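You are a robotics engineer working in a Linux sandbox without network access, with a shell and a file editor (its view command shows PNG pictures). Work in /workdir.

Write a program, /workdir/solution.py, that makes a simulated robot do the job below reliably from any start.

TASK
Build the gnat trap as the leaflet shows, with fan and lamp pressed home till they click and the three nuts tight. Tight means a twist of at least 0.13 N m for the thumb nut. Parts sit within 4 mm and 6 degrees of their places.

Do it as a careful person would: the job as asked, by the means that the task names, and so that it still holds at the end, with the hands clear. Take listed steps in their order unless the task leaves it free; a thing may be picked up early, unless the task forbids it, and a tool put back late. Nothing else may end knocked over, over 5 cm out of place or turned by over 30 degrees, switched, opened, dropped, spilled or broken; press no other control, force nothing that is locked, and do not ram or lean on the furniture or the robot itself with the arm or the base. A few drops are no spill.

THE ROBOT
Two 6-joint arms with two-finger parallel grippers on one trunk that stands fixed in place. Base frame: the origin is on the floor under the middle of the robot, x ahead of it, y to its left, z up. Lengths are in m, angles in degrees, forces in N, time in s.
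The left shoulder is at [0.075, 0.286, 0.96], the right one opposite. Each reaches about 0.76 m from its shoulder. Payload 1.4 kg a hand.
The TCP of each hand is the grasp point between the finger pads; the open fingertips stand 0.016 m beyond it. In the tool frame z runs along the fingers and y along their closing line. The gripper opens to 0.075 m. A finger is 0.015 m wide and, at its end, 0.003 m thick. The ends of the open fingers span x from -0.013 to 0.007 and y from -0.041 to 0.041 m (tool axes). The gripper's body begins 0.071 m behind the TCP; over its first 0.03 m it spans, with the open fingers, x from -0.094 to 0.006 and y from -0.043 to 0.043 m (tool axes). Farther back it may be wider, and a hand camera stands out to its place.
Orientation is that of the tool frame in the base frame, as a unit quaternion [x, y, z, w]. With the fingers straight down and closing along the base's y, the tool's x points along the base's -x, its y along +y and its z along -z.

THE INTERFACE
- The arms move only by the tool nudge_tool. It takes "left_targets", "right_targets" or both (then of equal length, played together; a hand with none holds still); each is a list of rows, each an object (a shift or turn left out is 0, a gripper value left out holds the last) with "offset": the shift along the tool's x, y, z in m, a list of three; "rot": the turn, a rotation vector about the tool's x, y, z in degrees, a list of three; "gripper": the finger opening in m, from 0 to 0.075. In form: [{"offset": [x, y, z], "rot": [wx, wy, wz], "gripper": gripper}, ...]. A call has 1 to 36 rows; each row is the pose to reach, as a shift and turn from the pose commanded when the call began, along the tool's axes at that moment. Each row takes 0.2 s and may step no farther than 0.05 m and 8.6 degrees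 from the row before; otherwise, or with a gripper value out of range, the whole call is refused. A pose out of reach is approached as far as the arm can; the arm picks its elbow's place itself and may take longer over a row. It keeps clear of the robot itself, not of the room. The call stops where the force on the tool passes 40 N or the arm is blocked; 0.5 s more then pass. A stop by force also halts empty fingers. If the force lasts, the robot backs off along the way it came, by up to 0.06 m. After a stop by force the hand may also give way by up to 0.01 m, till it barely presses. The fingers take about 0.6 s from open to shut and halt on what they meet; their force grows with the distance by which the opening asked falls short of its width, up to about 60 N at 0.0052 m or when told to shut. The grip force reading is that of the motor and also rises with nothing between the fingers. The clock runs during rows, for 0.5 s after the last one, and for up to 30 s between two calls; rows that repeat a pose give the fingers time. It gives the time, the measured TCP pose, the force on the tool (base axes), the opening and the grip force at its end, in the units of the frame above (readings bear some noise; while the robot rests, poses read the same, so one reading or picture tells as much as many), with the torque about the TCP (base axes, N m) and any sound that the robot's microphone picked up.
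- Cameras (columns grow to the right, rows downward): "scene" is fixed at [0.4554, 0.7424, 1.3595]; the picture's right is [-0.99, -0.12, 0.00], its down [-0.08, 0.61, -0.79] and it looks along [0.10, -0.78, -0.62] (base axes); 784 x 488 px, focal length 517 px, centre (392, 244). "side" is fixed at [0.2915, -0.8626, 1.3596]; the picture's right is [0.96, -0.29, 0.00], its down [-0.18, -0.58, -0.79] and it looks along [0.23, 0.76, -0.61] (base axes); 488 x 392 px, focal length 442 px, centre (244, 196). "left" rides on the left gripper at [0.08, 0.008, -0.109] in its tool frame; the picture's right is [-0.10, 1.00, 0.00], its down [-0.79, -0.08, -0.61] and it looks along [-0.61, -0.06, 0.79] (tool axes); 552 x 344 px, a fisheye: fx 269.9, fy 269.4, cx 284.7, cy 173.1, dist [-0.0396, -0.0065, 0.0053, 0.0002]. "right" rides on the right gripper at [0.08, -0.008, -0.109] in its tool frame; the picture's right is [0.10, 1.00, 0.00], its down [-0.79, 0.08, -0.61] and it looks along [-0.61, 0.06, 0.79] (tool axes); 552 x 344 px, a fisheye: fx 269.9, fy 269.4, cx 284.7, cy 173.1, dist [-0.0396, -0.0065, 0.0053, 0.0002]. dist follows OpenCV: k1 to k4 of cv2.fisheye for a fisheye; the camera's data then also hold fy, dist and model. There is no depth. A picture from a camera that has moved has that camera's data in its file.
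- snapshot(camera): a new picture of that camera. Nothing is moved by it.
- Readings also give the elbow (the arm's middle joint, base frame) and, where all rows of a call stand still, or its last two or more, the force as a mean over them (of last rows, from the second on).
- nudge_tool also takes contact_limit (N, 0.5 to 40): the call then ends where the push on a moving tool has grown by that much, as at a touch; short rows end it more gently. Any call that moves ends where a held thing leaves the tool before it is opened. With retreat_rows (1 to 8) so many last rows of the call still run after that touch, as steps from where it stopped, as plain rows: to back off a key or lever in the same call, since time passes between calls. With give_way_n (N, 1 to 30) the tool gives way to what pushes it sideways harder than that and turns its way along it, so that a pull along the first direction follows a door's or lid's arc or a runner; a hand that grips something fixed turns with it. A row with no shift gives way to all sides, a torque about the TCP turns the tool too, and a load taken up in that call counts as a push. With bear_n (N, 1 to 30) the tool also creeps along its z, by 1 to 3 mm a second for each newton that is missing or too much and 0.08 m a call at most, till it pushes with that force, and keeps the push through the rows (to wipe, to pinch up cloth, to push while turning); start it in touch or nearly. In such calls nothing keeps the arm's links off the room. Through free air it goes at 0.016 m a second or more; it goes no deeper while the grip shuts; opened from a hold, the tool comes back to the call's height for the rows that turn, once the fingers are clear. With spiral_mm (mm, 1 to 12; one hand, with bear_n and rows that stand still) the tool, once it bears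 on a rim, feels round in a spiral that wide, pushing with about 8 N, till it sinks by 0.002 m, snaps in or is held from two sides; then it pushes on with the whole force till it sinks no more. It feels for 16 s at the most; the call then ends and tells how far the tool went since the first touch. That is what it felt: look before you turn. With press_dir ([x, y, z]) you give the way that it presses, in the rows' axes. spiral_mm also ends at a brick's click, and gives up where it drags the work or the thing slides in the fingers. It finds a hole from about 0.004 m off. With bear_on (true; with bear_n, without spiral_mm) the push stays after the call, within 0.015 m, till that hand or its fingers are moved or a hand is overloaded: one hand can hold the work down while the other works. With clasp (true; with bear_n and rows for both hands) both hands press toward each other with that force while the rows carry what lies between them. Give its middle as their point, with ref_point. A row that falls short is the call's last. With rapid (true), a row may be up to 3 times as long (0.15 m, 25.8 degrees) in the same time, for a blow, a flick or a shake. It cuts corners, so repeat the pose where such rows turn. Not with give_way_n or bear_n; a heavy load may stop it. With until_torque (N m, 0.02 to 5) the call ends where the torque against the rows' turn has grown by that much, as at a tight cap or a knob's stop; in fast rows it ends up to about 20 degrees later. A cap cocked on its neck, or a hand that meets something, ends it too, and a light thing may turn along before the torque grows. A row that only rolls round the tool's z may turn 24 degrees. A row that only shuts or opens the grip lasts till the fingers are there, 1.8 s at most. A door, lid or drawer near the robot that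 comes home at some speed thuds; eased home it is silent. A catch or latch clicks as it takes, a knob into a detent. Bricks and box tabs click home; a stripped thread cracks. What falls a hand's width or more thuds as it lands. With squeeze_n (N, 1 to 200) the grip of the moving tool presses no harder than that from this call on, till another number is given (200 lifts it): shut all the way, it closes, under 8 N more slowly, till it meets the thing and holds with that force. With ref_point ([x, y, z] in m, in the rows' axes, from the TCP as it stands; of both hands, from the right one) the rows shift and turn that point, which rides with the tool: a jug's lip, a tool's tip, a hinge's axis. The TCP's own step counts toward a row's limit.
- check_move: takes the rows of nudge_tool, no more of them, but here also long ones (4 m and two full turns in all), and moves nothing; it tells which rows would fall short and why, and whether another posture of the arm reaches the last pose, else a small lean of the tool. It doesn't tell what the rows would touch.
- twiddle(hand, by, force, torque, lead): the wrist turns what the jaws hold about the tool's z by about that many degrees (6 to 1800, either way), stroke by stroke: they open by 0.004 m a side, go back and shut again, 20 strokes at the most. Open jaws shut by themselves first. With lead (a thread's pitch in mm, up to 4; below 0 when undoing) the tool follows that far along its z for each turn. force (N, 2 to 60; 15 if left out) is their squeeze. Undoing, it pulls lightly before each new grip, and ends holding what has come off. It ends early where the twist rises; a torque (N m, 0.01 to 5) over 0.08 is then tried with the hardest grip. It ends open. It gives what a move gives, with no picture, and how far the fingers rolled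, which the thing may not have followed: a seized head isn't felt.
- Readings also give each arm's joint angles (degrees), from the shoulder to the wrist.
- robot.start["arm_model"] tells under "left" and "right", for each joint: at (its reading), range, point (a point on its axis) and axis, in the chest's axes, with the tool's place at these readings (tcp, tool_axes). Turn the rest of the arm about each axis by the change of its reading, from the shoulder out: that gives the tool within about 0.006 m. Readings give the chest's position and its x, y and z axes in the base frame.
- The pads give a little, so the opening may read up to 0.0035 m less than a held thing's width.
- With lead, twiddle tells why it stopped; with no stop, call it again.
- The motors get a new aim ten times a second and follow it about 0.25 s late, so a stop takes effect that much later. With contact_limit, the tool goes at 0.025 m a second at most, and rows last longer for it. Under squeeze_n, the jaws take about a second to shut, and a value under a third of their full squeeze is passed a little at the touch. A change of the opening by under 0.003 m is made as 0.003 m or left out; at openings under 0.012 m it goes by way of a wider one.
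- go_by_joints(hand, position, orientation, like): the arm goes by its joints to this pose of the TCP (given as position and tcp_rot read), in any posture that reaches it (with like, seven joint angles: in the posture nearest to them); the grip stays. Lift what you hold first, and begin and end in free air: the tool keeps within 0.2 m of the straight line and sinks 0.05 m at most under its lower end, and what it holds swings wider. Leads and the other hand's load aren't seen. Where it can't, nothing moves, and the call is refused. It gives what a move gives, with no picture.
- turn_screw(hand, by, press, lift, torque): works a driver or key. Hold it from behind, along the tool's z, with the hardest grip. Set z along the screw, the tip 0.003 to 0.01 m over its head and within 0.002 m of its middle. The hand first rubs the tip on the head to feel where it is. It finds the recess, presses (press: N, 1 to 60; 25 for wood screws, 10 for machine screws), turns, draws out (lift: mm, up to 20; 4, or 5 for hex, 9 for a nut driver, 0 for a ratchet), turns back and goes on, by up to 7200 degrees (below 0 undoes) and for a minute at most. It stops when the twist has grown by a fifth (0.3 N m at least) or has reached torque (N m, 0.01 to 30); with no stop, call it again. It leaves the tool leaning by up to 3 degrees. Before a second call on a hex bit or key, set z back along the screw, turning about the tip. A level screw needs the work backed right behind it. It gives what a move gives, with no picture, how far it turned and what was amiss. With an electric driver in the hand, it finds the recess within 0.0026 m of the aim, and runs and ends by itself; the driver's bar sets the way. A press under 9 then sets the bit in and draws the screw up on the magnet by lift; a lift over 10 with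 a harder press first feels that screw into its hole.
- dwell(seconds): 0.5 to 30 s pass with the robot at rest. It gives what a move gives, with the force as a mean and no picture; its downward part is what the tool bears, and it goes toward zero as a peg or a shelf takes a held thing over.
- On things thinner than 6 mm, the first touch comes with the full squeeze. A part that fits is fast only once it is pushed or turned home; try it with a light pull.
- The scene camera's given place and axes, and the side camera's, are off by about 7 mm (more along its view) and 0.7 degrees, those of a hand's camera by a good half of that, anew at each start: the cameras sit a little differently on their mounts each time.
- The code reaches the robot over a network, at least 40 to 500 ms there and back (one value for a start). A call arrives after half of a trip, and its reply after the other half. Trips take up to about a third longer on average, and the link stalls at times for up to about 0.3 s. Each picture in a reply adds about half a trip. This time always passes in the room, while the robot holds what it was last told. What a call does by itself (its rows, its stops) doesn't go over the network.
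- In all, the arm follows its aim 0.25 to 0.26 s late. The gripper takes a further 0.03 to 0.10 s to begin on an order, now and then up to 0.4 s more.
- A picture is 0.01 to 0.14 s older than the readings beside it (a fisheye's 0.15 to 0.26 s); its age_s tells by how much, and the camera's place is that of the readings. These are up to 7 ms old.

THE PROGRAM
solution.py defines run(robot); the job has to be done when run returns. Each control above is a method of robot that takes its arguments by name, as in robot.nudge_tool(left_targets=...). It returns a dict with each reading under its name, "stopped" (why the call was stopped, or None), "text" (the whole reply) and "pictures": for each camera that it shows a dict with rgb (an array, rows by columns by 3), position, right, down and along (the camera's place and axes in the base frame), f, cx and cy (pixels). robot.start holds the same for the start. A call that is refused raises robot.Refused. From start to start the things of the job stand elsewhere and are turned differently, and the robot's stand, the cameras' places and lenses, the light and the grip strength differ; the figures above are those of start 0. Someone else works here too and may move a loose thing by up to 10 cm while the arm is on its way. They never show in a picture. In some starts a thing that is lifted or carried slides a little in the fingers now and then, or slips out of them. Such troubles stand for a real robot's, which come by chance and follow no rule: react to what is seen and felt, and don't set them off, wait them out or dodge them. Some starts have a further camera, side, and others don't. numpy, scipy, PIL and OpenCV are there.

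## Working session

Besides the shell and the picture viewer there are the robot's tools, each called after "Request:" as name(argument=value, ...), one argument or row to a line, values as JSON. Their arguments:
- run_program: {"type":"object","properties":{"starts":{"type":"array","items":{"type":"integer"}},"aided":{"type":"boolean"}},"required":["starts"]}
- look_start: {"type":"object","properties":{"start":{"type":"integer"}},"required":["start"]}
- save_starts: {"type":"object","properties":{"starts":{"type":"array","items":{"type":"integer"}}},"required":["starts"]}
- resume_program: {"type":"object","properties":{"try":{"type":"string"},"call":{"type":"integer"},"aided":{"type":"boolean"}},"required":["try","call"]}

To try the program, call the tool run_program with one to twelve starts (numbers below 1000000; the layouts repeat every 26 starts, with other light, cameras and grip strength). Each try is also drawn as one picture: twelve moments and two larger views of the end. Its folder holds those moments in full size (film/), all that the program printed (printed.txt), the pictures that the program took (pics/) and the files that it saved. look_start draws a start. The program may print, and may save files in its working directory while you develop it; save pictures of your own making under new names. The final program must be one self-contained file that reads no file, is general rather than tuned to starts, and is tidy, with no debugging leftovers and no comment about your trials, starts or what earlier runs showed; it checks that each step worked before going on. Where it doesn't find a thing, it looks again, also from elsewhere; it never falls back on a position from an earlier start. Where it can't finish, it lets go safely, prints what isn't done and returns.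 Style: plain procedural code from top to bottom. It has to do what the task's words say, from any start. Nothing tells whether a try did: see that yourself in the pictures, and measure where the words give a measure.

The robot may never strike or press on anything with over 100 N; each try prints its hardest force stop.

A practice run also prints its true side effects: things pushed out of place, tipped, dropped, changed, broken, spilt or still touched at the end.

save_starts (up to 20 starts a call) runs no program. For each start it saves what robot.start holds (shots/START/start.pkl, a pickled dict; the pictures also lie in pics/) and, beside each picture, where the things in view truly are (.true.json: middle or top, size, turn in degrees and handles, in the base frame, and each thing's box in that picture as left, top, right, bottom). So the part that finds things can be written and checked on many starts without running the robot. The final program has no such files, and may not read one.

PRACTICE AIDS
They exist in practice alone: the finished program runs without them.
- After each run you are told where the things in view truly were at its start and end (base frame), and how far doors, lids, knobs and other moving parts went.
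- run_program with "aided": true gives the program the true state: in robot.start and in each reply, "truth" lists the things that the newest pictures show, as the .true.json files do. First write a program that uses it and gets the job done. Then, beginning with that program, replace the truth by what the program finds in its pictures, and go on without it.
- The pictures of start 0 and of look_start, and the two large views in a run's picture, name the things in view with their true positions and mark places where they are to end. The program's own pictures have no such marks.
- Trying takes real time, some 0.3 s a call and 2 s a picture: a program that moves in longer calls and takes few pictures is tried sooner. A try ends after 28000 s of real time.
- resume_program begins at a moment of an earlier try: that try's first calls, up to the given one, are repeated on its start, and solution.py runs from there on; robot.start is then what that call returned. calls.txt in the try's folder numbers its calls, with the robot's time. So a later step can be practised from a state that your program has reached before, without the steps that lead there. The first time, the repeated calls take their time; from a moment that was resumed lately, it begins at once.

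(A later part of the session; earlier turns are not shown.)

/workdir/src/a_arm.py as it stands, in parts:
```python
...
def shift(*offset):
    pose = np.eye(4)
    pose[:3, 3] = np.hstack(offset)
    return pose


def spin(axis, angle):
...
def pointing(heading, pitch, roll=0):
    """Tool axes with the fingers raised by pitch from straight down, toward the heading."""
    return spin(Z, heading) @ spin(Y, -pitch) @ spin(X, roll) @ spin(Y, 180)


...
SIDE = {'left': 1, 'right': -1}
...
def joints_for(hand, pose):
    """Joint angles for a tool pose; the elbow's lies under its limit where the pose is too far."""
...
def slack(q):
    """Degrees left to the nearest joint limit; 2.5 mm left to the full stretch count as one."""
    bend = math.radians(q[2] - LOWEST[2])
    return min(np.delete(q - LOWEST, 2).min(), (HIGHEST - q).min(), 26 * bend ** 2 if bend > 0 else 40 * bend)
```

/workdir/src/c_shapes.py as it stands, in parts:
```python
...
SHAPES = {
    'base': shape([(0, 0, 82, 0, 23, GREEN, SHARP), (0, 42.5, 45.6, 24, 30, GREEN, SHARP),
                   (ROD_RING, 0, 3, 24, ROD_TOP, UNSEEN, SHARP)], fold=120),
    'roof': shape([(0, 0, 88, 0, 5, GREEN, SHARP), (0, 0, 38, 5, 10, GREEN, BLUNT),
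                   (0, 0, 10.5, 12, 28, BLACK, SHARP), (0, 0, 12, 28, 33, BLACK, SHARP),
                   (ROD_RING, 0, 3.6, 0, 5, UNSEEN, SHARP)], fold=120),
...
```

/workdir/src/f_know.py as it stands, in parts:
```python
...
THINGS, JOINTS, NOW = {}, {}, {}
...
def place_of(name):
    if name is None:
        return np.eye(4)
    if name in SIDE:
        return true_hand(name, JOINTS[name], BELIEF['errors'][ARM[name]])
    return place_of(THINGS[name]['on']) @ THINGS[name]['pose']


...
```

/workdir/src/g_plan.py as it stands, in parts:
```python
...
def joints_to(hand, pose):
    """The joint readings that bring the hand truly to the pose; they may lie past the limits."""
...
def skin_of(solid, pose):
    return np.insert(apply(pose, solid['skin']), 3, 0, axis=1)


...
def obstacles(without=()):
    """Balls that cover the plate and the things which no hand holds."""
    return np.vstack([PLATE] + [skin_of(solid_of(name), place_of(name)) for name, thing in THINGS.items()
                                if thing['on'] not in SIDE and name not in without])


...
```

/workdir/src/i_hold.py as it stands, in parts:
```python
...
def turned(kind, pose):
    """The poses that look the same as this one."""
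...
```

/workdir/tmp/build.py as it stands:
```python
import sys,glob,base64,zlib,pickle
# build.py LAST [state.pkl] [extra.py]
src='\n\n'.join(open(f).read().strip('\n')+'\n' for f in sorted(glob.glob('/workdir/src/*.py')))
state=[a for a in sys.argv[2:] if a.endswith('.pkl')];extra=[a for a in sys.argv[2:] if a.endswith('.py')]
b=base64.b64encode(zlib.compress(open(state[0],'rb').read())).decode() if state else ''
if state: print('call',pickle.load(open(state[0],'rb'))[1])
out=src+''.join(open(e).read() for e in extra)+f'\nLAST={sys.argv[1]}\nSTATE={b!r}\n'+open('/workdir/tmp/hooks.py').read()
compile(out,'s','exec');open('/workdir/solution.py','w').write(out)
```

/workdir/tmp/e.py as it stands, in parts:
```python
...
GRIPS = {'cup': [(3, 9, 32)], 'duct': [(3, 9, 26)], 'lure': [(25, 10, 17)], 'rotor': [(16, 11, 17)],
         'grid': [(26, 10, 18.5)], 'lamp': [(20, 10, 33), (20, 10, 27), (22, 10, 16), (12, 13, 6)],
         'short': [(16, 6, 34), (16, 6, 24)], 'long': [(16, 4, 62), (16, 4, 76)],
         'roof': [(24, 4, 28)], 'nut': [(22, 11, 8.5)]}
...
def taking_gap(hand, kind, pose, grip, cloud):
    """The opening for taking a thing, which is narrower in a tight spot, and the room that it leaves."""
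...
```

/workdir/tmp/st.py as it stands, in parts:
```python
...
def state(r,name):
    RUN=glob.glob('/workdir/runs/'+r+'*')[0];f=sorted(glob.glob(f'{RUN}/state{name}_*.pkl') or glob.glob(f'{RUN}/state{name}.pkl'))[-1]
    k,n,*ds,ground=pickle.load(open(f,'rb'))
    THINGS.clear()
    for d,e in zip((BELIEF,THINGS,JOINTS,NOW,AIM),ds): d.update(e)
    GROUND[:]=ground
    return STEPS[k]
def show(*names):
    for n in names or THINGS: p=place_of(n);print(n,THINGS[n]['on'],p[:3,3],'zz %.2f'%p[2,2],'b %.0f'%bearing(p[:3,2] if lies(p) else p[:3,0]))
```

```bash
cd /workdir; cat src/h_move.py src/f_know.py
```

```text
# ------------------------------------------------------------------------------- moving and looking

AIM, ROBOT, CLICKS, GROUND = {}, {}, [], []
STIFFNESS = np.array([300, 350, 250, 13, 13, 13])  # of the joints, in N m per radian
PARKED = {hand: shift(240, 450 * side, 280) @ pointing(30 * side, 15) for hand, side in SIDE.items()}


def need(condition, trouble):
    """Gives the condition back, or breaks off the step if it is None or False."""
    if condition is None or condition is False or condition is np.False_:
        raise RuntimeError(trouble)
    return condition


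def reading(hand):
    pose = shift(np.multiply(NOW[hand + '_position'], 1000) - [0, 0, TABLE])
    pose[:3, :3] = Rotation.from_quat(NOW[hand + '_tcp_rot']).as_matrix()
    return pose


def play(hand, script, touch=False, **options):
    """Commands a script of poses, one in 0.2 s, and finger openings. Gives whether all was played.

    AIM is where the hand comes to rest under its last command; unless the hand may touch
    something, it is corrected by the reading.
    """
    scale, course = 3 if options.get('rapid') else 1, [(AIM[hand], {})]
    for item in script:
        if np.ndim(item):
            course += [(pose, {}) for pose in between(course[-1][0], item, 48 * scale, 8.4 * scale)]
        else:
            course.append((course[-1][0], {'gripper': min(item, 75) / 1000}))
    for first in range(1, len(course), 36):
        part = course[first:first + 36]
        moves = [unscrew(inv(AIM[hand]) @ pose) for pose, _ in part]
        rows = [dict(grip, offset=(move[:3] / 1000).tolist(), rot=move[3:].tolist())
                for move, (_, grip) in zip(moves, part)]
        reply = ROBOT['robot'].nudge_tool(**{hand + '_targets': rows}, **options)
        NOW.update(reply)
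        CLICKS.extend(re.findall('heard:.*(snap|click)', reply['text']))
        note_joints(hand, joints_for(hand, reading(hand)))
        lag = unscrew(inv(part[-1][0]) @ reading(hand)) * (not touch)
        if reply['stopped'] or norm(lag) > 20:
            AIM[hand] = reading(hand)
            need('left the tool' not in str(reply['stopped']), 'a part slipped out of the fingers')
            return False
        AIM[hand] = part[-1][0] @ screw(lag if norm(lag) > 5 else 0.25 * lag)
        note('lag', lag) if norm(lag) > 4 else 0
    return True


def eased(hand, stops, speed=40):
    """Poses for a smooth move through joint angles that comes to rest at each of them."""
    poses = []
    for a, b in zip(stops, stops[1:]):
        for count in itertools.count(1):
            part = [chain(hand, a + (b - a) * share)[-1] for share in smooth_shares(count)]
            moves = np.array([unscrew(inv(p) @ q) for p, q in zip(part, part[1:])])
            if max(norm(moves[:, :3], axis=1).max() / speed, norm(moves[:, 3:], axis=1).max() / 8) < 1:
                break
        poses += part[1:] + part[-1:]
    return poses


def smooth_shares(count):
    return (1 - np.cos(np.linspace(0, math.pi, count + 1))) / 2


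def command(hand, pose, force=0):
    """The pose to command so that the hand truly comes to this one and pushes down with the force."""
    q = joints_to(hand, pose)
    q = q + np.clip(2 * (q - JOINTS[hand]), -BACKLASH, BACKLASH)
    q = q.clip(LOWEST + 0.5, HIGHEST - 0.5)
    if force:
        rise = np.array([(chain(hand, q + step)[-1] - chain(hand, q)[-1])[Z, 3] for step in np.eye(6) / 100])
        q = q - np.degrees(force * np.degrees(rise / 10) / STIFFNESS)
    return chain(hand, q.clip(LOWEST + 0.5, HIGHEST - 0.5))[-1]


def slide(hand, *poses, step=8, touch=False):
    """Moves in straight lines through true poses."""
    way = []
    for a, b in zip((place_of(hand), *poses), poses):
        way += between(a, b, step, step / 3) + [b]
    need(play(hand, [command(hand, pose) for pose in way], touch) or touch, 'the hand met something')


def fingers(hand, gap, **options):
    play(hand, [gap, AIM[hand]], touch=True, **options)


def all_around(hand, *poses):
    """Obstacles for a hand: the things, and the other arm where it is and at these poses."""
    other = OTHER[hand]
    return np.vstack([obstacles()] + [arm_cloud(other, pose) for pose in (place_of(other), *poses)])


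def back_out(hand):
    """Takes the hand and its load out from among the things; straight up if no way is clear."""
    start = place_of(hand)
    way = (way_out(hand, start, gap_of(hand), all_around(hand), load_of(hand))
           or [start, shift(0, 0, max(10, 230 - start[Z, 3])) @ start])
    if way[1:]:
        slide(hand, *way[1:], step=10)


def travel(hand, goal):
    """Takes the hand and its load to a true pose, keeping clear of everything."""
    if norm(unscrew(inv(place_of(hand)) @ goal)) < 8:
        return slide(hand, goal)
    around = gap_of(hand), all_around(hand), load_of(hand)
    into = need(way_out(hand, goal, *around), 'no way in for the hand')[::-1]
    back_out(hand)
    stops = need(route(hand, place_of(hand), into[0], *around), 'no free way for the hand')
    need(play(hand, eased(hand, [joints_for(hand, AIM[hand])] + stops, 30 if load_of(hand) else 40)),
         'the hand met something on its way')
    if into[1:]:
        slide(hand, *into[1:], step=10)


def park(*hands):
    for hand in hands:
        if norm(unscrew(inv(place_of(hand)) @ PARKED[hand])) > 60:
            travel(hand, PARKED[hand])


def picture(hand, margin=2):
    errors = BELIEF['errors'][ARM[hand]]
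    view = dict(ROBOT['robot'].snapshot(camera=hand)['pictures'][hand], hand=hand, q=JOINTS[hand],
                pose=true_camera(hand, JOINTS[hand], errors),
                own=hand_bodies(place_of(hand), gap_of(hand))[:3])
    prepare(view, margin)
    return view


def look(eyes, *names):
    """Measures things in new pictures from these hands. Gives for each that is not held whether
    it showed where it was thought to be, or None if the pictures cannot tell."""
    views, shown = [picture(eye) for eye in eyes], {}
    for name in dict.fromkeys(names):
        if THINGS[name]['on'] in SIDE:
            measure_held(views, name)
        else:
            verdicts = {measure(view, name) for view in views} - {None}
            shown[name] = max(verdicts, default=None)
    return shown


# Poses of the left hand for a look over the table: x, y, z, heading, pitch and roll.
SURVEY = [(330, 460, 240, 10, 10, 0), (420, 500, 240, -40, 10, 0), (530, 420, 240, 20, 25, 0),
          (560, 220, 240, -25, 30, 0), (450, 250, 240, 45, 10, 0), (450, 90, 250, -10, 20, -20),
          (330, 80, 240, -60, -5, 0), (260, 170, 300, -10, 15, 20), (300, 300, 260, -50, 0, 0)]


def survey_views():
    """Pictures of the table from both hands; from other poses each time."""
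    def go(hand, pose):
        poses = eased(hand, [joints_for(hand, AIM[hand]), joints_for(hand, pose).clip(LOWEST + 4, HIGHEST - 4)])
        need(play(hand, [75] + poses + poses[-1:]), 'the hand met something above the table')

    views, again = [], NOW['time'] > ROBOT['robot'].start['time']
    for hand in SIDE:
        go(hand, PARKED[hand])
    for hand, side in SIDE.items():
        for stop in SURVEY:
            change = RANDOM.uniform([-25, -30, 0, -12, 0, -5], [0, 30, 20, 12, 6, 5]) * again
            x, y, z, heading, pitch, roll = stop + change
            go(hand, shift(x, y * side, z) @ pointing(heading * side, pitch, roll * side))
            views.append(picture(hand, 7))
        go(hand, PARKED[hand])
    return views


def survey(*hints):
    """Looks over the table, learns the arms' errors and finds the things that are not yet mounted.
    Gives whether all of them were found."""
    mounted = [thing for thing in THINGS.values() if thing['on'] not in (None, *SIDE)]
    hints += tuple((thing['kind'].replace('base', 'trap'), thing['pose'])
                   for thing in THINGS.values() if thing['on'] is None)
    SHAPES['trap'] = whole('base') if THINGS else SHAPES['base']
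    views = survey_views()
    errors, spread, points = calibrate(views)
    for hand in SIDE:
        own = [view for view in views if view['hand'] == hand]
        table = table_tone(own)
        for view in own:
            tool = view['pose'] @ inv(CAMERA[hand] @ screw(errors[ARM[hand]][MOUNT]))
            view['own'] = hand_bodies(tool, 75)[:3]
            prepare(view, 2)
            paint(view, table)
    kinds = list((Counter(KINDS) - Counter(thing['kind'] for thing in mounted)).elements())
    found = [('leaflet', leaflet_pose(points))]
    found += [(kind.replace('trap', 'base'), pose) for kind, pose in search(kinds, views, found, hints)]
    base = need(dict(found).get('base'), 'the base is not in sight')
    # The first rod stays the first; to begin with, it is the farthest one.
    ahead = place_of('base')[:3, X] if THINGS else base[:3, 3]
    base[:] = max((base @ spin(Z, angle) for angle in (0, 120, 240)), key=lambda pose: pose[:3, X] @ ahead)
    BELIEF.update(errors=errors, spread=spread)
    THINGS.clear()
    for kind, pose, on in [(*find, None) for find in found] + [(t['kind'], t['pose'], t['on']) for t in mounted]:
        put(f'{kind} {len(THINGS)}' if KINDS.count(kind) > 1 else kind, pose, on,
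            SEATED if on else resting_spread(pose, 1, 1))
    GROUND.extend(pose[:2, 3] for _, pose in found[1:])
    note('survey missing', list((Counter(kinds) - Counter(kind.replace('base','trap') for kind, _ in found)).elements()))
    return len(found) > len(kinds)
# ------------------------------------------------------------------------------- what is known

# A Kalman filter holds both arms' errors and each thing's pose. A thing is 'on' the table
# (None), a hand or the base, and its pose counts from there.
ARM = {'left': slice(0, ERRORS), 'right': slice(ERRORS, 2 * ERRORS)}
BELIEF = {'errors': np.zeros(2 * ERRORS), 'spread': np.diag(np.tile(ERROR_SPREAD, 2) ** 2)}
THINGS, JOINTS, NOW = {}, {}, {}
SEATED = np.diag([0.8, 0.8, 0.5, 0.4, 0.4, 0.5]) ** 2
PADS = shift(0, 0, 10)
BACKLASH = np.array([0.08, 0, 0, 0, 0.04, 0])


def adjoint(pose):
    """Turns a small move about the pose's own axes into the same move about the world's."""
    matrix = np.kron(np.eye(2), pose[:3, :3])
    matrix[:3, 3:] = np.radians(np.cross(pose[:3, 3], pose[:3, :3].T).T)
    return matrix


def place_of(name):
    if name is None:
        return np.eye(4)
    if name in SIDE:
        return true_hand(name, JOINTS[name], BELIEF['errors'][ARM[name]])
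    return place_of(THINGS[name]['on']) @ THINGS[name]['pose']


def solid_of(name):
    return SHAPES[THINGS[name]['kind']]


def family(name):
    """A thing and all that is mounted on it."""
    return [name] + [part for other, thing in THINGS.items() if thing['on'] == name for part in family(other)]


def whole(name):
    """The solid of a thing's family."""
    tubes = []
    for part in family(name):
        pose = inv(place_of(name)) @ place_of(part)
        tubes += [(*apply(pose, [x, y, 0])[:2], inner, outer, bottom + pose[Z, 3], top + pose[Z, 3], *rest)
                  for x, y, inner, outer, bottom, top, *rest in solid_of(part)['tubes']]
    return dict(solid_of(name), tubes=np.reshape(tubes, (-1, 8)))


def gap_of(hand):
    return NOW[hand + '_finger_gap'] * 1000


def drift(name, place=true_hand):
    """How a hand or thing moves in the world for a unit of each unknown of the filter."""
    rows = np.zeros((6, len(BELIEF['spread'])))
    if name in SIDE:
        rows[:, ARM[name]] = sensitivity(place, name, JOINTS[name], BELIEF['errors'][ARM[name]])
    elif name is not None:
        rows[:, THINGS[name]['slot']] = adjoint(place_of(name))
        rows += drift(THINGS[name]['on'])
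    return rows


def note_joints(hand, q):
    """Takes a new reading of the joints; the farther they have moved, the less is known of their play."""
    q = np.clip(JOINTS[hand], q - BACKLASH, q + BACKLASH)
    slots = np.arange(2 * ERRORS)[ARM[hand]][PLAY]
    kept = math.exp(-(np.abs(q - JOINTS[hand]).max() + 0.2) / 12)
    BELIEF['errors'][slots] *= kept
    BELIEF['spread'][slots] *= kept
    BELIEF['spread'][:, slots] *= kept
    BELIEF['spread'][slots, slots] += (1 - kept ** 2) * ERROR_SPREAD[PLAY] ** 2
    JOINTS[hand] = q


def put(name, pose, on, spread):
    """Forgets where a thing was, and takes it to be at this pose on its support."""
    if name not in THINGS:
        size = len(BELIEF['spread'])
        THINGS[name] = {'kind': name.split()[0], 'slot': slice(size, size + 6)}
        BELIEF['spread'] = np.pad(BELIEF['spread'], (0, 6))
    slot = THINGS[name]['slot']
    THINGS[name].update(pose=pose, on=on)
    BELIEF['spread'][slot] = BELIEF['spread'][:, slot] = 0
    BELIEF['spread'][slot, slot] = spread


def looseness(name, slide, turn):
    """The covariance of a thing's having slid and turned by about so much on the table or between the pads."""
    if THINGS[name]['on'] is None:
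        return resting_spread(THINGS[name]['pose'], slide, turn, 0)
    root = adjoint(inv(THINGS[name]['pose']) @ PADS) * [slide, slide / 4, slide, turn / 4, turn, turn / 4]
    return root @ root.T


def loosen(name, slide, turn):
    slot = THINGS[name]['slot']
    BELIEF['spread'][slot, slot] += looseness(name, slide, turn)


def correct(rows, matrix, vector):
    """Takes in a measurement of what the rows give, as an information matrix and vector."""
    spread = BELIEF['spread']
    gain = spread @ rows.T @ inv(np.eye(len(rows)) + matrix @ rows @ spread @ rows.T)
    step = gain @ vector
    spread -= gain @ matrix @ rows @ spread
    spread[:] = (spread + spread.T) / 2
    BELIEF['errors'] += step[:2 * ERRORS]
    for thing in THINGS.values():
        thing['pose'] = thing['pose'] @ screw(step[thing['slot']])


def in_front(view, name):
    """Places a view's camera as it is now known; gives the bodies that may hide a thing from it."""
    hand = view['hand']
    view['pose'] = true_camera(hand, JOINTS[hand], BELIEF['errors'][ARM[hand]])
    away = {other: norm((place_of(other) - view['pose'])[:3, 3]) for other in THINGS}
    others = [other for other in THINGS.keys() - family(name) if away[other] < away[name] + 200]
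    return ([(solid_of(other), place_of(other)) for other in others]
            + hand_bodies(place_of(OTHER[hand]), gap_of(OTHER[hand])))


def measure(view, name):
    """Corrects the filter by a thing's edges in a view.

    Gives True or False for whether it is where it was thought to be, None if the view cannot tell.
    """
    pose, solid, others = place_of(name), whole(name), in_front(view, name)
    rows = inv(adjoint(pose)) @ (drift(name) - drift(view['hand'], true_camera))
    rows[5] *= solid['fold'] > 0
    spread = rows @ BELIEF['spread'] @ rows.T
    matrix, vector, support, count = fit(solid, pose, spread, [view], others)
    if count < 14:
        return None
    if support < 0.5 and THINGS[name]['on'] is None:
        wider = fit(solid, pose, spread + looseness(name, 6, 7), [view], others)
        if wider[2] > max(0.55, support + 0.2) and wider[3] > count / 2:
            loosen(name, 6, 7)
            matrix, vector, support, count = wider
    if support > 0.45:
        correct(rows, matrix, vector)
    return None if 0.3 < support <= 0.45 else bool(support > 0.45)


def measure_held(views, name):
    """Measures a held thing. It may have slid in the fingers, so the best of several turns is kept."""
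    def recall(state):
        for table, saved in zip((BELIEF, THINGS), copy.deepcopy(state)):
            table.update(saved)

    before, held, outcomes = copy.deepcopy((BELIEF, THINGS)), THINGS[name]['pose'], []
    guesses = [PADS @ spin(Y, angle) @ inv(PADS) @ held for angle in (0, -4, 4, -8, 8, -12, 12, -18, 18, -25, 25)]
    guesses += [held @ spin(Z, angle) for angle in (-3, 3, -6, 6, -9, 9, -12, 12) if solid_of(name)['fold'] == 120]
    for slid, guess in [(False, held)] + [(True, guess) for guess in guesses]:
        recall(before)
        THINGS[name]['pose'] = guess
        loosen(name, *(3, 3) if slid else (0.4, 0.5))
        for view in sorted(views, key=lambda view: view['hand'] != THINGS[name]['on']):
            measure(view, name)
        scores = [sharpness(solid_of(name), place_of(name), [view], in_front(view, name)) for view in views]
        moved = norm(unscrew(inv(PADS) @ THINGS[name]['pose'] @ inv(held) @ PADS))
        outcomes.append((sum(scores) - 0.15 * slid / len(views) ** 2 - 0.005 * moved, copy.deepcopy((BELIEF, THINGS))))
        outcomes[-1] += (slid, 0, scores)  # dev
    recall(max(outcomes, key=lambda outcome: outcome[0])[1])
    held_note(views, name, before, outcomes)  # dev
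```

```bash
cd /workdir; cat tmp/st.py; cat tmp/mock.py | head -80; cat tmp/hooks.py; ls runs | tail -30
```

```text
# usage: exec then state('027_start34','state0_40')
import sys,glob,pickle,os,time
os.makedirs('/tmp/t6',exist_ok=True);os.chdir('/tmp/t6')
os.system('cd /workdir; python3 tmp/build.py 99')
exec(compile(open('/workdir/solution.py').read(),'solution.py','exec'))
def note(*a): pass
def state(r,name):
    RUN=glob.glob('/workdir/runs/'+r+'*')[0];f=sorted(glob.glob(f'{RUN}/state{name}_*.pkl') or glob.glob(f'{RUN}/state{name}.pkl'))[-1]
    k,n,*ds,ground=pickle.load(open(f,'rb'))
    THINGS.clear()
    for d,e in zip((BELIEF,THINGS,JOINTS,NOW,AIM),ds): d.update(e)
    GROUND[:]=ground
    return STEPS[k]
def show(*names):
    for n in names or THINGS: p=place_of(n);print(n,THINGS[n]['on'],p[:3,3],'zz %.2f'%p[2,2],'b %.0f'%bearing(p[:3,2] if lies(p) else p[:3,0]))
# mock.py start... : runs solution.py's motion logic on an ideal robot, pictures stubbed
import sys,os,pickle,time,glob,json
os.makedirs('/tmp/mock%d'%os.getpid(),exist_ok=True);os.chdir('/tmp/mock%d'%os.getpid())
SRC=open('/workdir/solution.py').read()
NAMES={'gnat trap base':'base','catch cup':'cup','scent lure':'lure','fan duct':'duct','lamp grid':'grid','rain roof':'roof','short spacer':'short','long spacer':'long','fan rotor':'rotor','violet lamp':'lamp','thumb nut':'nut'}
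for s in map(int,sys.argv[1:]):
    G={};exec(compile(SRC,'solution.py','exec'),G);np=G['np']
    if os.path.exists('log.txt'): os.remove('log.txt')
    class R:
        Refused=ValueError
        def __init__(r):
            r.P=dict(G['PARKED']);r.gap={'left':.075,'right':.075};r.t=0;r.start=r.reply()
        def reply(r):
            d=dict(stopped=None,text='heard: click',time=r.t)
            for h in r.P:
                d.update({h+'_position':(r.P[h][:3,3]+[0,0,720])/1000,h+'_tcp_rot':G['Rotation'].from_matrix(r.P[h][:3,:3]).as_quat(),h+'_wrist_force':np.zeros(3),h+'_torque':np.array([0,0,getattr(r,'tq',0)]),h+'_finger_gap':r.gap[h],h+'_finger_force':0})
            return d
        def nudge_tool(r,**a):
            W=[w for h in r.P for w in a.get(h+'_targets',[])]
            r.tq=0 if any('gripper' in w for w in W) else .5 if a.get('squeeze_n',0)>100 else 0
            if a.get('squeeze_n',0)>100 and max(abs(x) for w in W for x in w['rot'])<2 and not getattr(r,'tq0',0): r.tq=0
            r.tq0=r.tq
            for h in r.P:
                rows=a.get(h+'_targets')
                if not rows: continue
                assert len(rows)<=36;last=np.eye(4);k=3 if a.get('rapid') else 1
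                for w in rows:
                    T=G['screw'](np.r_[np.multiply(w['offset'],1000),w['rot']]);d=G['unscrew'](np.linalg.inv(last)@T);last=T
                    assert np.linalg.norm(d[:3])<50*k and np.linalg.norm(d[3:])<8.6*k,d
                    if 'gripper' in w:
                        r.gap[h]=w['gripper']
                        if w['gripper']==0:
                            p=G['place_of'](h)[:3,3];D={n:G['distance'](G['solid_of'](n),G['apply'](np.linalg.inv(G['place_of'](n)),G['apply'](G['place_of'](h),[[1,0,9]])))[0] for n in G['THINGS'] if n.split()[0] in G['GRIPS']};n=min(D,key=D.get)
                            if D[n]<8: r.gap[h]=G['gaps'](n.split()[0],np.linalg.inv(G['place_of'](n))@G['place_of'](h))[0]/1000
                r.P[h]=r.P[h]@T;r.t+=.2*len(rows)+.6
            return r.reply()
    def survey(*h):
        if G['THINGS']: raise KeyError('second survey')
        k,_,*ds=pickle.load(open(glob.glob(f'/workdir/tmp/s0/{s}.pkl')[0],'rb'))
        for d,e in zip((G['BELIEF'],G['THINGS']),ds): d.update(e)
        T=G['THINGS'];b=T['base']['pose'];T['base']['pose']=max((b@G['spin'](2,a) for a in(0,120,240)),key=lambda p:p[:3,0]@b[:3,3])
        G['GROUND'].extend(t['pose'][:2,3] for n,t in T.items() if n!='leaflet');return True
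    G['survey']=survey;G['look']=lambda e,*n:dict.fromkeys(n,True);G['dev_look']=lambda h:0
    t0=time.time();r=R();G['print']=lambda *a,**k:print(*a,**k) if 'file' in k else None;G['run'](r)
    L=open('log.txt').read().split('\n')
    print(s,'calls',G['DEV']['n'],'t %.0f cpu %.0f'%(r.t,time.time()-t0),'|'.join(' '.join(l.split()[2:]).replace('left','L').replace('right','R') for l in L if ' plan ' in l[:11]),flush=True)
    for l in L:
        if 'TROUBLE' in l: print(l)
    if any('Traceback' in l or 'Error' in l for l in L) and not any('second survey' in l for l in L): print('\n'.join(L[-10:]))
    os.system(f'cp log.txt /workdir/tmp/mock{s}.txt; rm -rf /workdir/runs/m{s}_; mkdir /workdir/runs/m{s}_; mv state*.pkl /workdir/runs/m{s}_')
# ---- development hooks
import pickle,base64,zlib,time as _time,traceback
np.set_printoptions(precision=1,suppress=True,linewidth=200)
DEV={'n':0,'over':[],'pics':{},'t0':_time.time(),'fits':[]}
def note(*a):
    with open('log.txt','a') as f: print('%4d'%DEV['n'],*[round(float(x),2) if isinstance(x,(float,np.floating)) else x for x in a],file=f)
class Spy:
    def __init__(s,r): s.r=r;s.start=r.start;s.Refused=r.Refused
    def __getattr__(s,k):
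        def call(**a):
            r=getattr(s.r,k)(**a);DEV['n']+=1
            if k!='snapshot':
                h='left' if 'left_targets' in a else 'right'
                extra={x:y for x,y in a.items() if 'targets' not in x}
                words=[l for l in r['text'].split('\n') if not l.startswith(('left_','right_','time','chest','left joints','right joints','stops so far','hardest press'))]
                DEV.setdefault('moves',[]).append((DEV['n'],h,AIM[h],a,{x:y for x,y in r.items() if x.startswith(h+'_')}))
                note('  .',h[0],len(a.get(h+'_targets',[])),'t%.0f'%r['time'],'z%.1f'%(r[h+'_position'][2]*1000-720),'F',np.array(r[h+'_wrist_force']),'T%.2f'%r[h+'_torque'][2],'gap%.1f/%.0f'%(r[h+'_finger_gap']*1000,r[h+'_finger_force']),*extra.values(),' '.join(words)[:300])
            elif 'pictures' in r:
                DEV.setdefault('truth',{})[DEV['n']]=r.get('truth')
                DEV['pics'][DEV['n']]=cv2.imencode('.jpg',r['pictures'][a['camera']]['rgb'][...,::-1],[1,95])[1]
            return r
        return call
_fit=fit
def fit(solid,pose,spread,views,others):
    r=_fit(solid,pose,spread,views,others);DEV['fits']=DEV['fits'][-3:]+[(r,spread,others)];return r
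_measure=measure
def held_note(views,name,before,outcomes):
    best=max(outcomes,key=lambda o:o[0])
    note('  held',name.replace(' ',''),'SLID' if best[2] else '',unscrew(inv(PADS)@THINGS[name]['pose']@inv(before[1][name]['pose'])@PADS),*best[4],'| still',*outcomes[0][4])
    for view in views:
        others=in_front(view,name)
        DEV['over'].append((view['n'],view['hand'],name,visible_edges(view,solid_of(name),place_of(name),others)[0].astype(np.float16),view['pose'],place_of(name),place_of(view['hand']),gap_of(view['hand']),place_of(THINGS[name]['on'])@before[1][name]['pose'],None))
_picture=picture
def picture(*a):
    v=_picture(*a);v['n']=DEV['n'];return v
def dev_look(hand): ROBOT['robot'].snapshot(camera=hand)
def measure(view,name):
    if THINGS[name]['on'] in SIDE: return _measure(view,name)
    DEV['fits']=[];before=place_of(name);r=_measure(view,name)
    view['pose']=true_camera(view['hand'],JOINTS[view['hand']],BELIEF['errors'][ARM[view['hand']]]);out=[]
    for (M,b,sup,n),sp,others in DEV['fits']:
        u=np.linalg.solve(np.eye(6)+M@sp,b);out+=['%.2f'%sup,n,sp@u,'chi %.0f'%(u@sp@u)]
    note('  see',view['hand'][0]+str(view['n']),name.replace(' ',''),r,*out)
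    DEV['over'].append((view['n'],view['hand'],name,visible_edges(view,whole(name),place_of(name),others)[0].astype(np.float16),view['pose'],place_of(name),place_of(view['hand']),gap_of(view['hand']),before,DEV['fits'][0][1]))
    return r
_calibrate=calibrate
def calibrate(views):
    r=_calibrate(views);pickle.dump(([{k:v for k,v in w.items() if k not in('rgb','free','slopes','own')} for w in views],r),open(f"cal{DEV['n']}.pkl",'wb'));return r
def checkpoint(k):
    note('== step',k,STEPS[k][0],'real %.0f cpu %.0f'%(_time.time()-DEV['t0'],_time.process_time()))
    pickle.dump((k,DEV['n'],BELIEF,THINGS,JOINTS,{a:b for a,b in NOW.items() if a not in('pictures','truth')},AIM,{'CLICKS':CLICKS,'TURNED':TURNED},GROUND),open(f'state{k}_{DEV["n"]}.pkl','wb'))
    return k>=LAST
def restore():
    if not STATE: return 0,False
    k,DEV['n'],*ds,ground=pickle.loads(zlib.decompress(base64.b64decode(STATE)))
    for d,e in zip((BELIEF,THINGS,JOINTS,NOW,AIM),ds): d.update(e)
    CLICKS.extend(ds[5].get('CLICKS',[]));TURNED[:]=ds[5].get('TURNED',[0,0,0])
    GROUND.extend(ground)
    return k,True
_run=run
def run(robot):
    try: _run(Spy(robot))
    except Exception: note(traceback.format_exc()[-1200:]);print(traceback.format_exc()[-200:])
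    note('== end real %.0f cpu %.0f'%(_time.time()-DEV['t0'],_time.process_time()))
    pickle.dump((DEV['over'],DEV['pics']),open('over.pkl','wb'));pickle.dump(DEV.get('moves'),open('moves.pkl','wb'));pickle.dump(DEV.get('truth'),open('truth.pkl','wb'))
024_start30
025_start26
025_start29
026_start29
027_start31
027_start32
027_start33
027_start34
027_start35
027_start36
027_start37
027_start38
027_start39
027_start40
027_start41
027_start42
028_start41
029_start41
030_start17
030_start18
030_start19
030_start33
030_start36
030_start37
031_start17
031_start37
m17_
m18_
m19_
m37_
```

```bash
cd /workdir; cat src/a_arm.py src/c_shapes.py
```

```text
"""Builds the gnat trap as its leaflet shows.

Lengths are in mm and angles in degrees. The world frame is the robot's base frame with z
counted from the table top; a pose is a 4 x 4 matrix.
"""
import copy
import itertools
import math
import re
from collections import Counter

import cv2
import numpy as np
from numpy.linalg import inv, norm
from scipy.spatial import ConvexHull
from scipy.spatial.distance import cdist
from scipy.spatial.transform import Rotation

# ------------------------------------------------------------------------------- geometry

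X, Y, Z = range(3)


def shift(*offset):
    pose = np.eye(4)
    pose[:3, 3] = np.hstack(offset)
    return pose


def spin(axis, angle):
    pose = np.eye(4)
    i, j = (axis + 1) % 3, (axis + 2) % 3
    pose[i, i] = pose[j, j] = math.cos(math.radians(angle))
    pose[j, i] = math.sin(math.radians(angle))
    pose[i, j] = -pose[j, i]
    return pose


def screw(step):
    """The pose for a shift and a rotation vector, given as six numbers."""
    pose = shift(step[:3])
    pose[:3, :3] = cv2.Rodrigues(np.radians(step[3:]))[0]
    return pose


def unscrew(pose):
    return np.r_[pose[:3, 3], Rotation.from_matrix(pose[:3, :3]).as_rotvec(degrees=True)]


def apply(pose, points):
    return np.asarray(points) @ pose[:3, :3].T + pose[:3, 3]


def unit(vectors):
    return vectors / (norm(vectors, axis=-1, keepdims=True) + 1e-12)


def bearing(vector):
    return math.degrees(math.atan2(vector[1], vector[0]))


def pointing(heading, pitch, roll=0):
    """Tool axes with the fingers raised by pitch from straight down, toward the heading."""
    return spin(Z, heading) @ spin(Y, -pitch) @ spin(X, roll) @ spin(Y, 180)


def between(start, end, step=20, turn=5):
    """Poses along the straight way from start to end, without the start."""
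    way = unscrew(inv(start) @ end)
    count = max(1, math.ceil(max(norm(way[:3]) / step, norm(way[3:]) / turn)))
    return [start @ screw(way * (i + 1) / count) for i in range(count)]


# ------------------------------------------------------------------------------- the arms

TABLE = 720
SIDE = {'left': 1, 'right': -1}
OTHER = {'left': 'right', 'right': 'left'}
SHOULDER = {hand: np.array([60, 300 * side, 960 - TABLE]) for hand, side in SIDE.items()}
LINKS = np.array([[20, 0, 0], [0, 0, 264], [245, 0, 60], [0, 0, -74], [-44, 0, -166.3]])
LOWEST = np.array([-148, -88, 14, -88, 2, -118])
HIGHEST = np.array([173, 118, 175, 88, 178, 118])


def chain(hand, q, stretch=(0, 0, 0)):
    """Poses of the shoulder, elbow, wrist pitch joint, wrist centre and tool."""
    side = SIDE[hand]
    turns = [spin(Z, -side * q[0]), spin(Y, q[1]), spin(Y, q[2] - 90), spin(Y, q[3] - 90),
             spin(X, side * (q[4] - 90)) @ spin(Z, side * q[5])]
    poses = [shift(SHOULDER[hand])]
    for turn, link, more in zip(turns, LINKS, (0, *stretch, 0)):
        poses.append(poses[-1] @ turn @ shift(link * (1 + more)))
    return poses[1:-1] + [poses[-1] @ spin(Y, 180)]


def joints_for(hand, pose):
    """Joint angles for a tool pose; the elbow's lies under its limit where the pose is too far."""
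    side = SIDE[hand]
    wrist = apply(pose, LINKS[4]) - SHOULDER[hand]
    swing = bearing(wrist)
    axes = spin(Z, -swing) @ pose @ spin(Y, 180)
    tilt = math.atan2(axes[0, 2], axes[2, 2])
    out = math.hypot(*wrist[:2]) - 20 + 74 * math.sin(tilt)
    up = wrist[2] + 74 * math.cos(tilt)
    span, upper, fore = math.hypot(out, up), 264, math.hypot(245, 60)
    bend = math.acos(max(-1, min(1, (span ** 2 - upper ** 2 - fore ** 2) / (2 * upper * fore))))
    lean = math.atan2(out, up) - math.atan2(fore * math.sin(bend), upper + fore * math.cos(bend))
    elbow, beyond = bend + math.atan2(60, 245), max(0, span - upper - fore) / 100
    return np.degrees([-side * math.radians(swing), lean, elbow - beyond, tilt + math.pi - lean - elbow,
                       math.pi / 2 - side * math.asin(max(-1, min(1, axes[1, 2]))),
                       side * math.atan2(axes[1, 0], axes[1, 1])])


def slack(q):
    """Degrees left to the nearest joint limit; 2.5 mm left to the full stretch count as one."""
    bend = math.radians(q[2] - LOWEST[2])
    return min(np.delete(q - LOWEST, 2).min(), (HIGHEST - q).min(), 26 * bend ** 2 if bend > 0 else 40 * bend)


# ------------------------------------------------------------------------------- shapes

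UP = np.array([0.0, 0, 1])
ROD_RING, ROD_TOP = 64, 175
WOOD, GREEN, GREY, BLACK, YELLOW, ORANGE, BLUE, VIOLET, GRASS, UNSEEN = range(10)
BLUNT, SIDES, SHARP = range(3)


def steps(low, high, step):
    return np.linspace(low, high, max(2, math.ceil((high - low) / step) + 1))


def circle(radius, step):
    """Directions round the z axis that lie about a step apart at this radius."""
    angle = np.linspace(0, 2 * math.pi, max(6, int(2 * math.pi * radius / step)), endpoint=False)
    return np.c_[np.cos(angle), np.sin(angle), 0 * angle]


def lattice(xs, ys, zs):
    return np.stack(np.meshgrid(xs, ys, zs, indexing='ij'), -1).reshape(-1, 3).astype(float)


def shape(tubes=(), boxes=(), hulls=(), lines=(), fold=0):
    """A solid that stands on its origin and repeats after a turn by fold (0: any turn).

    A tube is (distance from the axis, inner radius, outer radius, bottom, top, colour, which
    of its edges show); off the axis there are three of it. A box is (xs, ys, zs, colour).
    """
    tubes = np.array([(*apply(spin(Z, angle), [ring, 0, 0])[:2], *rest) for ring, *rest in tubes
                      for angle in ((0, 120, 240) if ring else (0,))]).reshape(-1, 8)
    skin, hulls, lines = [np.zeros((0, 4))], list(hulls), list(lines)
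    for x, y, inner, outer, bottom, top, colour, _ in tubes:
        for radius in steps(inner, outer, 6):
            for z in steps(bottom, top, 4) if radius == outer or 0 < inner == radius else (bottom, top):
                skin.append(np.insert(circle(radius, 5) * radius + [x, y, z], 3, colour, axis=1))
    for *sides, colour in boxes:
        hulls.append(lattice(*sides))
        skin.append(np.insert(lattice(*[steps(*side, 6) for side in sides]), 3, colour, axis=1))
        lines += [(a, b) for a in hulls[-1] for b in hulls[-1] if (a == b).sum() == 2 and (a < b).any()]
    skin = np.vstack(skin)
    corners = np.vstack([skin[:, :3]] + hulls)
    return {'tubes': tubes, 'lines': np.array(lines, float), 'fold': fold,
            'skin': skin[:, :3], 'paint': skin[:, 3].astype(int),
            'corners': corners[ConvexHull(corners).vertices], 'bounds': (corners.min(0), corners.max(0)),
            'hulls': [np.unique(ConvexHull(hull).equations.round(6), axis=0) for hull in hulls]}


def path(*points):
    return list(zip(points, points[1:]))


BLADE = [(8, -4.6), (27.7, -9.6), (32.2, -7.2), (32.2, 7.2), (27.7, 9.6), (8, 4.6)]
BLADES = [[apply(spin(Z, 72 * i) @ shift(0, 0, 4.2) @ spin(X, 17), np.insert(BLADE, 2, face, axis=1))
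           for face in (0.6, -0.7)] for i in range(5)]
SHAPES = {
    'base': shape([(0, 0, 82, 0, 23, GREEN, SHARP), (0, 42.5, 45.6, 24, 30, GREEN, SHARP),
                   (ROD_RING, 0, 3, 24, ROD_TOP, UNSEEN, SHARP)], fold=120),
    'roof': shape([(0, 0, 88, 0, 5, GREEN, SHARP), (0, 0, 38, 5, 10, GREEN, BLUNT),
                   (0, 0, 10.5, 12, 28, BLACK, SHARP), (0, 0, 12, 28, 33, BLACK, SHARP),
                   (ROD_RING, 0, 3.6, 0, 5, UNSEEN, SHARP)], fold=120),
    'duct': shape([(0, 38, 41, 0, 34, GREEN, SHARP), (0, 0, 11.6, 0, 11, UNSEEN, SHARP),
                   (0, 0, 1.5, 11, 20, UNSEEN, BLUNT), (ROD_RING, 3.6, 10, 0, 6, GREEN, SHARP),
                   (49, 0, 8, 0, 6, GREEN, BLUNT)], fold=120),
    'rack': shape([], [((-52, 52), (-75, 75), (0, 10), ORANGE)], fold=180),
    'block': shape([(0, 0, 7, 0, 20, UNSEEN, SHARP)], [((-25, 25), (-30, 30), (0, 20), ORANGE)], fold=180),
    'leaflet': shape([], [((0, 40), (-235, 235), (0, 320), UNSEEN)]),
    'grid': shape([(0, 37.8, 46, 0, 9, GREY, SHARP), (0, 6.9, 13, 9, 24, GREY, SHARP),
                   (0, 13, 37.8, 7, 9, UNSEEN, BLUNT)]),
    'cup': shape([(0, 38, 41, 0, 40, GREY, SHARP), (0, 13.2, 16.6, 4, 10.5, GREY, SHARP),
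                  (0, 0, 38, 0, 4, GREY, BLUNT)]),
    'rotor': shape([(0, 0, 7.7, 0, 19.5, BLUE, SHARP), (0, 8, 28, 3, 5, BLUE, BLUNT),
                    (0, 8, 32, 1, 7, UNSEEN, BLUNT)], hulls=[np.vstack(faces) for faces in BLADES],
                   lines=[line for top, _ in BLADES for line in path(*top)], fold=72),
    'lamp': shape([(0, 0, 10, 21, 40, VIOLET, SIDES), (0, 0, 6, 40, 45, VIOLET, BLUNT),
                   (0, 0, 11, 13, 21, UNSEEN, SHARP), (0, 0, 6, 0, 13, YELLOW, SHARP)]),
    'lure': shape([(0, 0, 12.5, 0, 24, YELLOW, SHARP)]),
    'nut': shape([(0, 3.3, 11, 0, 12, YELLOW, SHARP)]),
    'long': shape([(0, 3.4, 8, 0, 88, BLACK, SHARP)]),
    'short': shape([(0, 3.4, 8, 0, 44, GREY, SHARP)]),
}
# The discs only stand for the blades' colour and bulk; they hide nothing.
SHAPES['rotor']['tubes'] = SHAPES['rotor']['tubes'][:1]

# A finger, from its pad outward; its sections are (far edge, thickness, z).
SECTIONS = [(-4, 2.6, 16), (-21, 5.1, 0), (-35, 7.7, -14), (-55, 16, -32), (-92, 22, -46), (-92, 24, -70)]
FINGER = shape(hulls=[np.vstack([lattice((x, 6.5), (0, y), [z]) for x, y, z in SECTIONS[i:j]])
                      for i, j in ((0, 2), (1, 3), (2, 4), (3, 6))],
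               lines=path((6, 2.9, 12), (6, 5.1, 0), (6, 7.7, -14), (6, 21, -45))
               + path((-6, 0.6, 14), (-21, 0.9, 0), (-40, 2.4, -20)))
PALM = shape(hulls=[lattice((-94, 7), (-43, 43), (-86, -59)),
                    np.vstack([circle(31, 24) * 31 + [-44, 0, z] for z in (-80, -197)]),
                    lattice((-15, 20), (-8, 8), (-126, -114))])
STALK = shape(hulls=[lattice((20, 80), (-12, 12), (-126, -114)),
                     np.vstack([lattice([x], (-22, 22), [z]) for x, z in
                                ((72, -104), (90, -101), (104, -122), (90, -138), (72, -136))])])


def hand_bodies(pose, gap):
    finger = shift(0, gap / 2, 0)
    return [(FINGER, pose @ finger), (FINGER, pose @ np.diag([1, -1, 1, 1]) @ finger),
            (PALM, pose), (STALK, pose)]


def distance(solid, points):
    """How far each point lies outside the solid, at least."""
    tubes = solid['tubes']
    radial = norm(points[:, None, :2] - tubes[:, :2], axis=2)
    across = np.maximum(radial - tubes[:, 3], np.where(tubes[:, 2] > 0, tubes[:, 2] - radial, -99))
    along = np.maximum(tubes[:, 4] - points[:, 2:], points[:, 2:] - tubes[:, 5])
    faces = [(planes[:, :3] @ points.T + planes[:, 3:]).max(0) for planes in solid['hulls']]
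    return np.vstack([np.maximum(across, along).T] + faces).min(0)


def blocked(solid, points, eye, margin):
    """Whether the solid, grown by the margin, lies between each point and the eye."""
    way = eye - points + 1e-9
    x, y, inner, outer, bottom, top = solid['tubes'].T[:6, :, None]
    ends = (np.array([bottom - margin, top + margin]) - points[:, Z]) / way[:, Z]
    enter, leave = ends.min(0).clip(0, 1), ends.max(0).clip(0, 1)
    x, y = points[:, X] - x, points[:, Y] - y
    nearest = -(x * way[:, X] + y * way[:, Y]) / (way[:, :2] ** 2).sum(1)
    radial = [np.hypot(x + at * way[:, X], y + at * way[:, Y])
              for at in (enter, leave, nearest.clip(enter, leave))]
    hit = ((enter < leave) & (radial[2] < outer + margin)
           & (np.maximum(*radial[:2]) > inner - margin)).any(0)
    for planes in solid['hulls']:
        rate = planes[:, :3] @ way.T + 1e-12
        at = (margin - planes[:, 3:] - planes[:, :3] @ points.T) / rate
        hit |= np.where(rate < 0, at, 0).max(0).clip(0) < np.where(rate > 0, at, 1).min(0).clip(max=1)
    return hit


def hidden(bodies, points, eye, margin):
    hit = np.zeros(len(points), bool)
    for solid, pose in bodies:
        hit |= blocked(solid, apply(inv(pose), points), apply(inv(pose), eye), margin)
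    return hit


def outline(solid, eye):
    """Points on the edges that show from the eye, with their tangents and outward directions."""
    edges = []
    for x, y, inner, outer, bottom, top, _, shows in solid['tubes'][solid['tubes'][:, 7] != BLUNT]:
        step = norm(eye - [x, y, (bottom + top) / 2]) / 90
        for radius, sign in ((outer, 1), (inner, -1))[:1 + (inner > 0)] if shows == SHARP else ():
            radial = circle(radius, max(step, math.sqrt(step * radius / 5)))
            edges += [(radial * radius + [x, y, z], np.cross(UP, radial), sign * radial + up * UP)
                      for z, up in ((bottom, -1), (top, 1))]
        away = norm(eye[:2] - [x, y])
        for side in (-1, 1) if away > outer and top - bottom > 7 else ():
            radial = spin(Z, bearing(eye[:2] - [x, y]) + side * math.degrees(math.acos(outer / away)))[:3, X]
            heights = steps(bottom + 1.5, top - 1.5, step ** 2 * 90 / away)
            edges.append((radial * outer + [x, y, 0] + np.outer(heights, UP), UP, radial))
    for a, b in solid['lines']:
        count = math.ceil(norm(b - a) / norm(eye - a) * 70)
        edges.append((a + np.outer(np.arange(count) + 0.5, b - a) / count, unit(b - a), 0))
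    return [np.vstack(column) for column in zip(*[np.broadcast_arrays(*edge) for edge in edges])]
```

```bash
cd /workdir; ls runs/m18_; cat > tmp/sk.py <<'EOF'
exec(open('/workdir/tmp/st.py').read())
state('m18_',10);show('lamp','base','leaflet')
for when in ('built','bare'):
    cloud=obstacles(['lamp'] if when=='built' else [n for n in THINGS if THINGS[n]['on'] or n=='lamp'])
    pose=place_of('lamp');res=[]
    cl=np.vstack([cloud,skin_of(SHAPES['lamp'],pose)])
    for width,depth,height in GRIPS['lamp'][2:]+[(12,13,4),(12,14,5)]:
      for pitch in range(-170,180,10):
        for skew in (0,-10,10,-20,20,-30,30):
          grip=shift(0,0,height)@pointing(0,pitch)@spin(Z,skew)@shift(-1,0,-max(depth,20-width/2))
          for hand in SIDE:
            for opt in turned('lamp',pose):
              tool=opt@grip
              if abs(tool[Z,Y])>0.8 or slack(joints_for(hand,tool))<-3: continue
              g,l=taking_gap(hand,'lamp',opt,grip,cl)
              if l>-2: res.append((round(l,1),hand,height,pitch,skew,round(tool[Z,Y],2),round(slack(joints_to(hand,tool)),1)))
    print(when,len(res));print(*sorted(res,reverse=True)[:14],sep='\n')
EOF
time python3 tmp/sk.py
```

```text
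state0_0.pkl
state10_174.pkl
state11_243.pkl
state12_243.pkl
state13_265.pkl
state14_288.pkl
state15_310.pkl
state16_330.pkl
state16_365.pkl
state17_441.pkl
state17_463.pkl
state18_535.pkl
state18_556.pkl
state1_0.pkl
state2_20.pkl
state3_40.pkl
state4_63.pkl
state5_86.pkl
state6_110.pkl
state7_133.pkl
state8_154.pkl
state9_154.pkl
lamp None [754.3 126.   11.4] zz -0.15 b -46
base None [581.   82.4  -1.5] zz 1.00 b -3
leaflet None [838.1  11.2   0. ] zz 0.87 b -4
built 16
(np.float64(2.2), 'left', 4, -130, 10, np.float64(-0.66), np.float64(2.7))
(np.float64(2.0), 'left', 4, -130, 20, np.float64(-0.7), 2.2)
(np.float64(1.6), 'left', 4, 150, 20, np.float64(0.6), 1.3)
(np.float64(1.5), 'left', 5, -130, 20, np.float64(-0.7), 1.9)
(np.float64(1.5), 'left', 5, -130, 10, np.float64(-0.66), np.float64(2.6))
(np.float64(1.4), 'left', 5, 150, 20, np.float64(0.6), 1.0)
(np.float64(1.3), 'left', 5, -130, 10, np.float64(-0.75), np.float64(7.4))
(np.float64(0.9), 'left', 6, -130, 10, np.float64(-0.66), np.float64(2.6))
(np.float64(0.9), 'left', 4, -130, 10, np.float64(-0.75), np.float64(7.5))
(np.float64(0.8), 'left', 6, -130, 20, np.float64(-0.7), 1.5)
(np.float64(0.7), 'left', 6, -130, 10, np.float64(-0.75), 7.2)
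(np.float64(-0.3), 'left', 6, 150, 20, np.float64(0.6), 0.6)
(np.float64(-0.5), 'left', 4, 150, 0, np.float64(0.49), 1.9)
(np.float64(-0.8), 'left', 5, 150, 0, np.float64(0.49), 1.6)
bare 19
(np.float64(2.2), 'left', 4, -130, 10, np.float64(-0.66), np.float64(2.7))
(np.float64(2.0), 'left', 4, -130, 20, np.float64(-0.7), 2.2)
(np.float64(1.6), 'left', 4, 150, 20, np.float64(0.6), 1.3)
(np.float64(1.5), 'left', 5, -130, 20, np.float64(-0.7), 1.9)
(np.float64(1.5), 'left', 5, -130, 10, np.float64(-0.66), np.float64(2.6))
(np.float64(1.4), 'left', 5, 150, 20, np.float64(0.6), 1.0)
(np.float64(1.3), 'left', 5, -130, 10, np.float64(-0.75), np.float64(7.4))
(np.float64(0.9), 'left', 6, -130, 10, np.float64(-0.66), np.float64(2.6))
(np.float64(0.9), 'left', 4, -130, 10, np.float64(-0.75), np.float64(7.5))
(np.float64(0.8), 'left', 6, -130, 20, np.float64(-0.7), 1.5)
(np.float64(0.7), 'left', 6, -130, 10, np.float64(-0.75), 7.2)
(np.float64(-0.3), 'left', 6, 150, 20, np.float64(0.6), 0.6)
(np.float64(-0.5), 'left', 4, 150, 0, np.float64(0.49), 1.9)
(np.float64(-0.6), 'left', 4, 160, 30, np.float64(0.73), 9.3)
real	0m8.421s
user	0m8.418s
sys	0m0.096s
```

```bash
cd /workdir; sed -i 's/for pitch in range(-170,180,10)/for pitch in range(-175,180,5)/; s/for skew in (0,-10,10,-20,20,-30,30)/for skew in (0,-5,5)/; s/for when in (.built.,.bare.)/for when in ("built",)/; s/\[:14\]/[:30]/; s/res.append((round(l,1),hand,height,pitch,skew,round(tool\[Z,Y\],2),round(slack(joints_to(hand,tool)),1)))/res.append((round(float(l),1),hand,height,pitch,skew,round(float(tool[Z,Y]),2),round(float(slack(joints_to(hand,tool))),1),round(math.degrees(math.acos(-tool[Z,Z])))))/' tmp/sk.py; time python3 tmp/sk.py
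```

```text
lamp None [754.3 126.   11.4] zz -0.15 b -46
base None [581.   82.4  -1.5] zz 1.00 b -3
leaflet None [838.1  11.2   0. ] zz 0.87 b -4
built 9
(1.5, 'left', 4, 150, -5, 0.43, 1.2, 56)
(0.9, 'left', 5, 150, -5, 0.43, 0.8, 56)
(-0.0, 'left', 4, -130, 5, -0.73, 2.4, 51)
(-0.2, 'left', 5, -130, 5, -0.73, 2.3, 51)
(-0.4, 'left', 6, -130, 5, -0.73, 2.3, 51)
(-0.5, 'left', 4, 150, 0, 0.49, 1.9, 56)
(-0.8, 'left', 5, 150, 0, 0.49, 1.6, 56)
(-1.1, 'left', 6, 150, 0, 0.49, 1.2, 56)
(-1.1, 'left', 6, 150, -5, 0.43, 0.5, 56)
real	0m3.813s
user	0m3.929s
sys	0m0.076s
```

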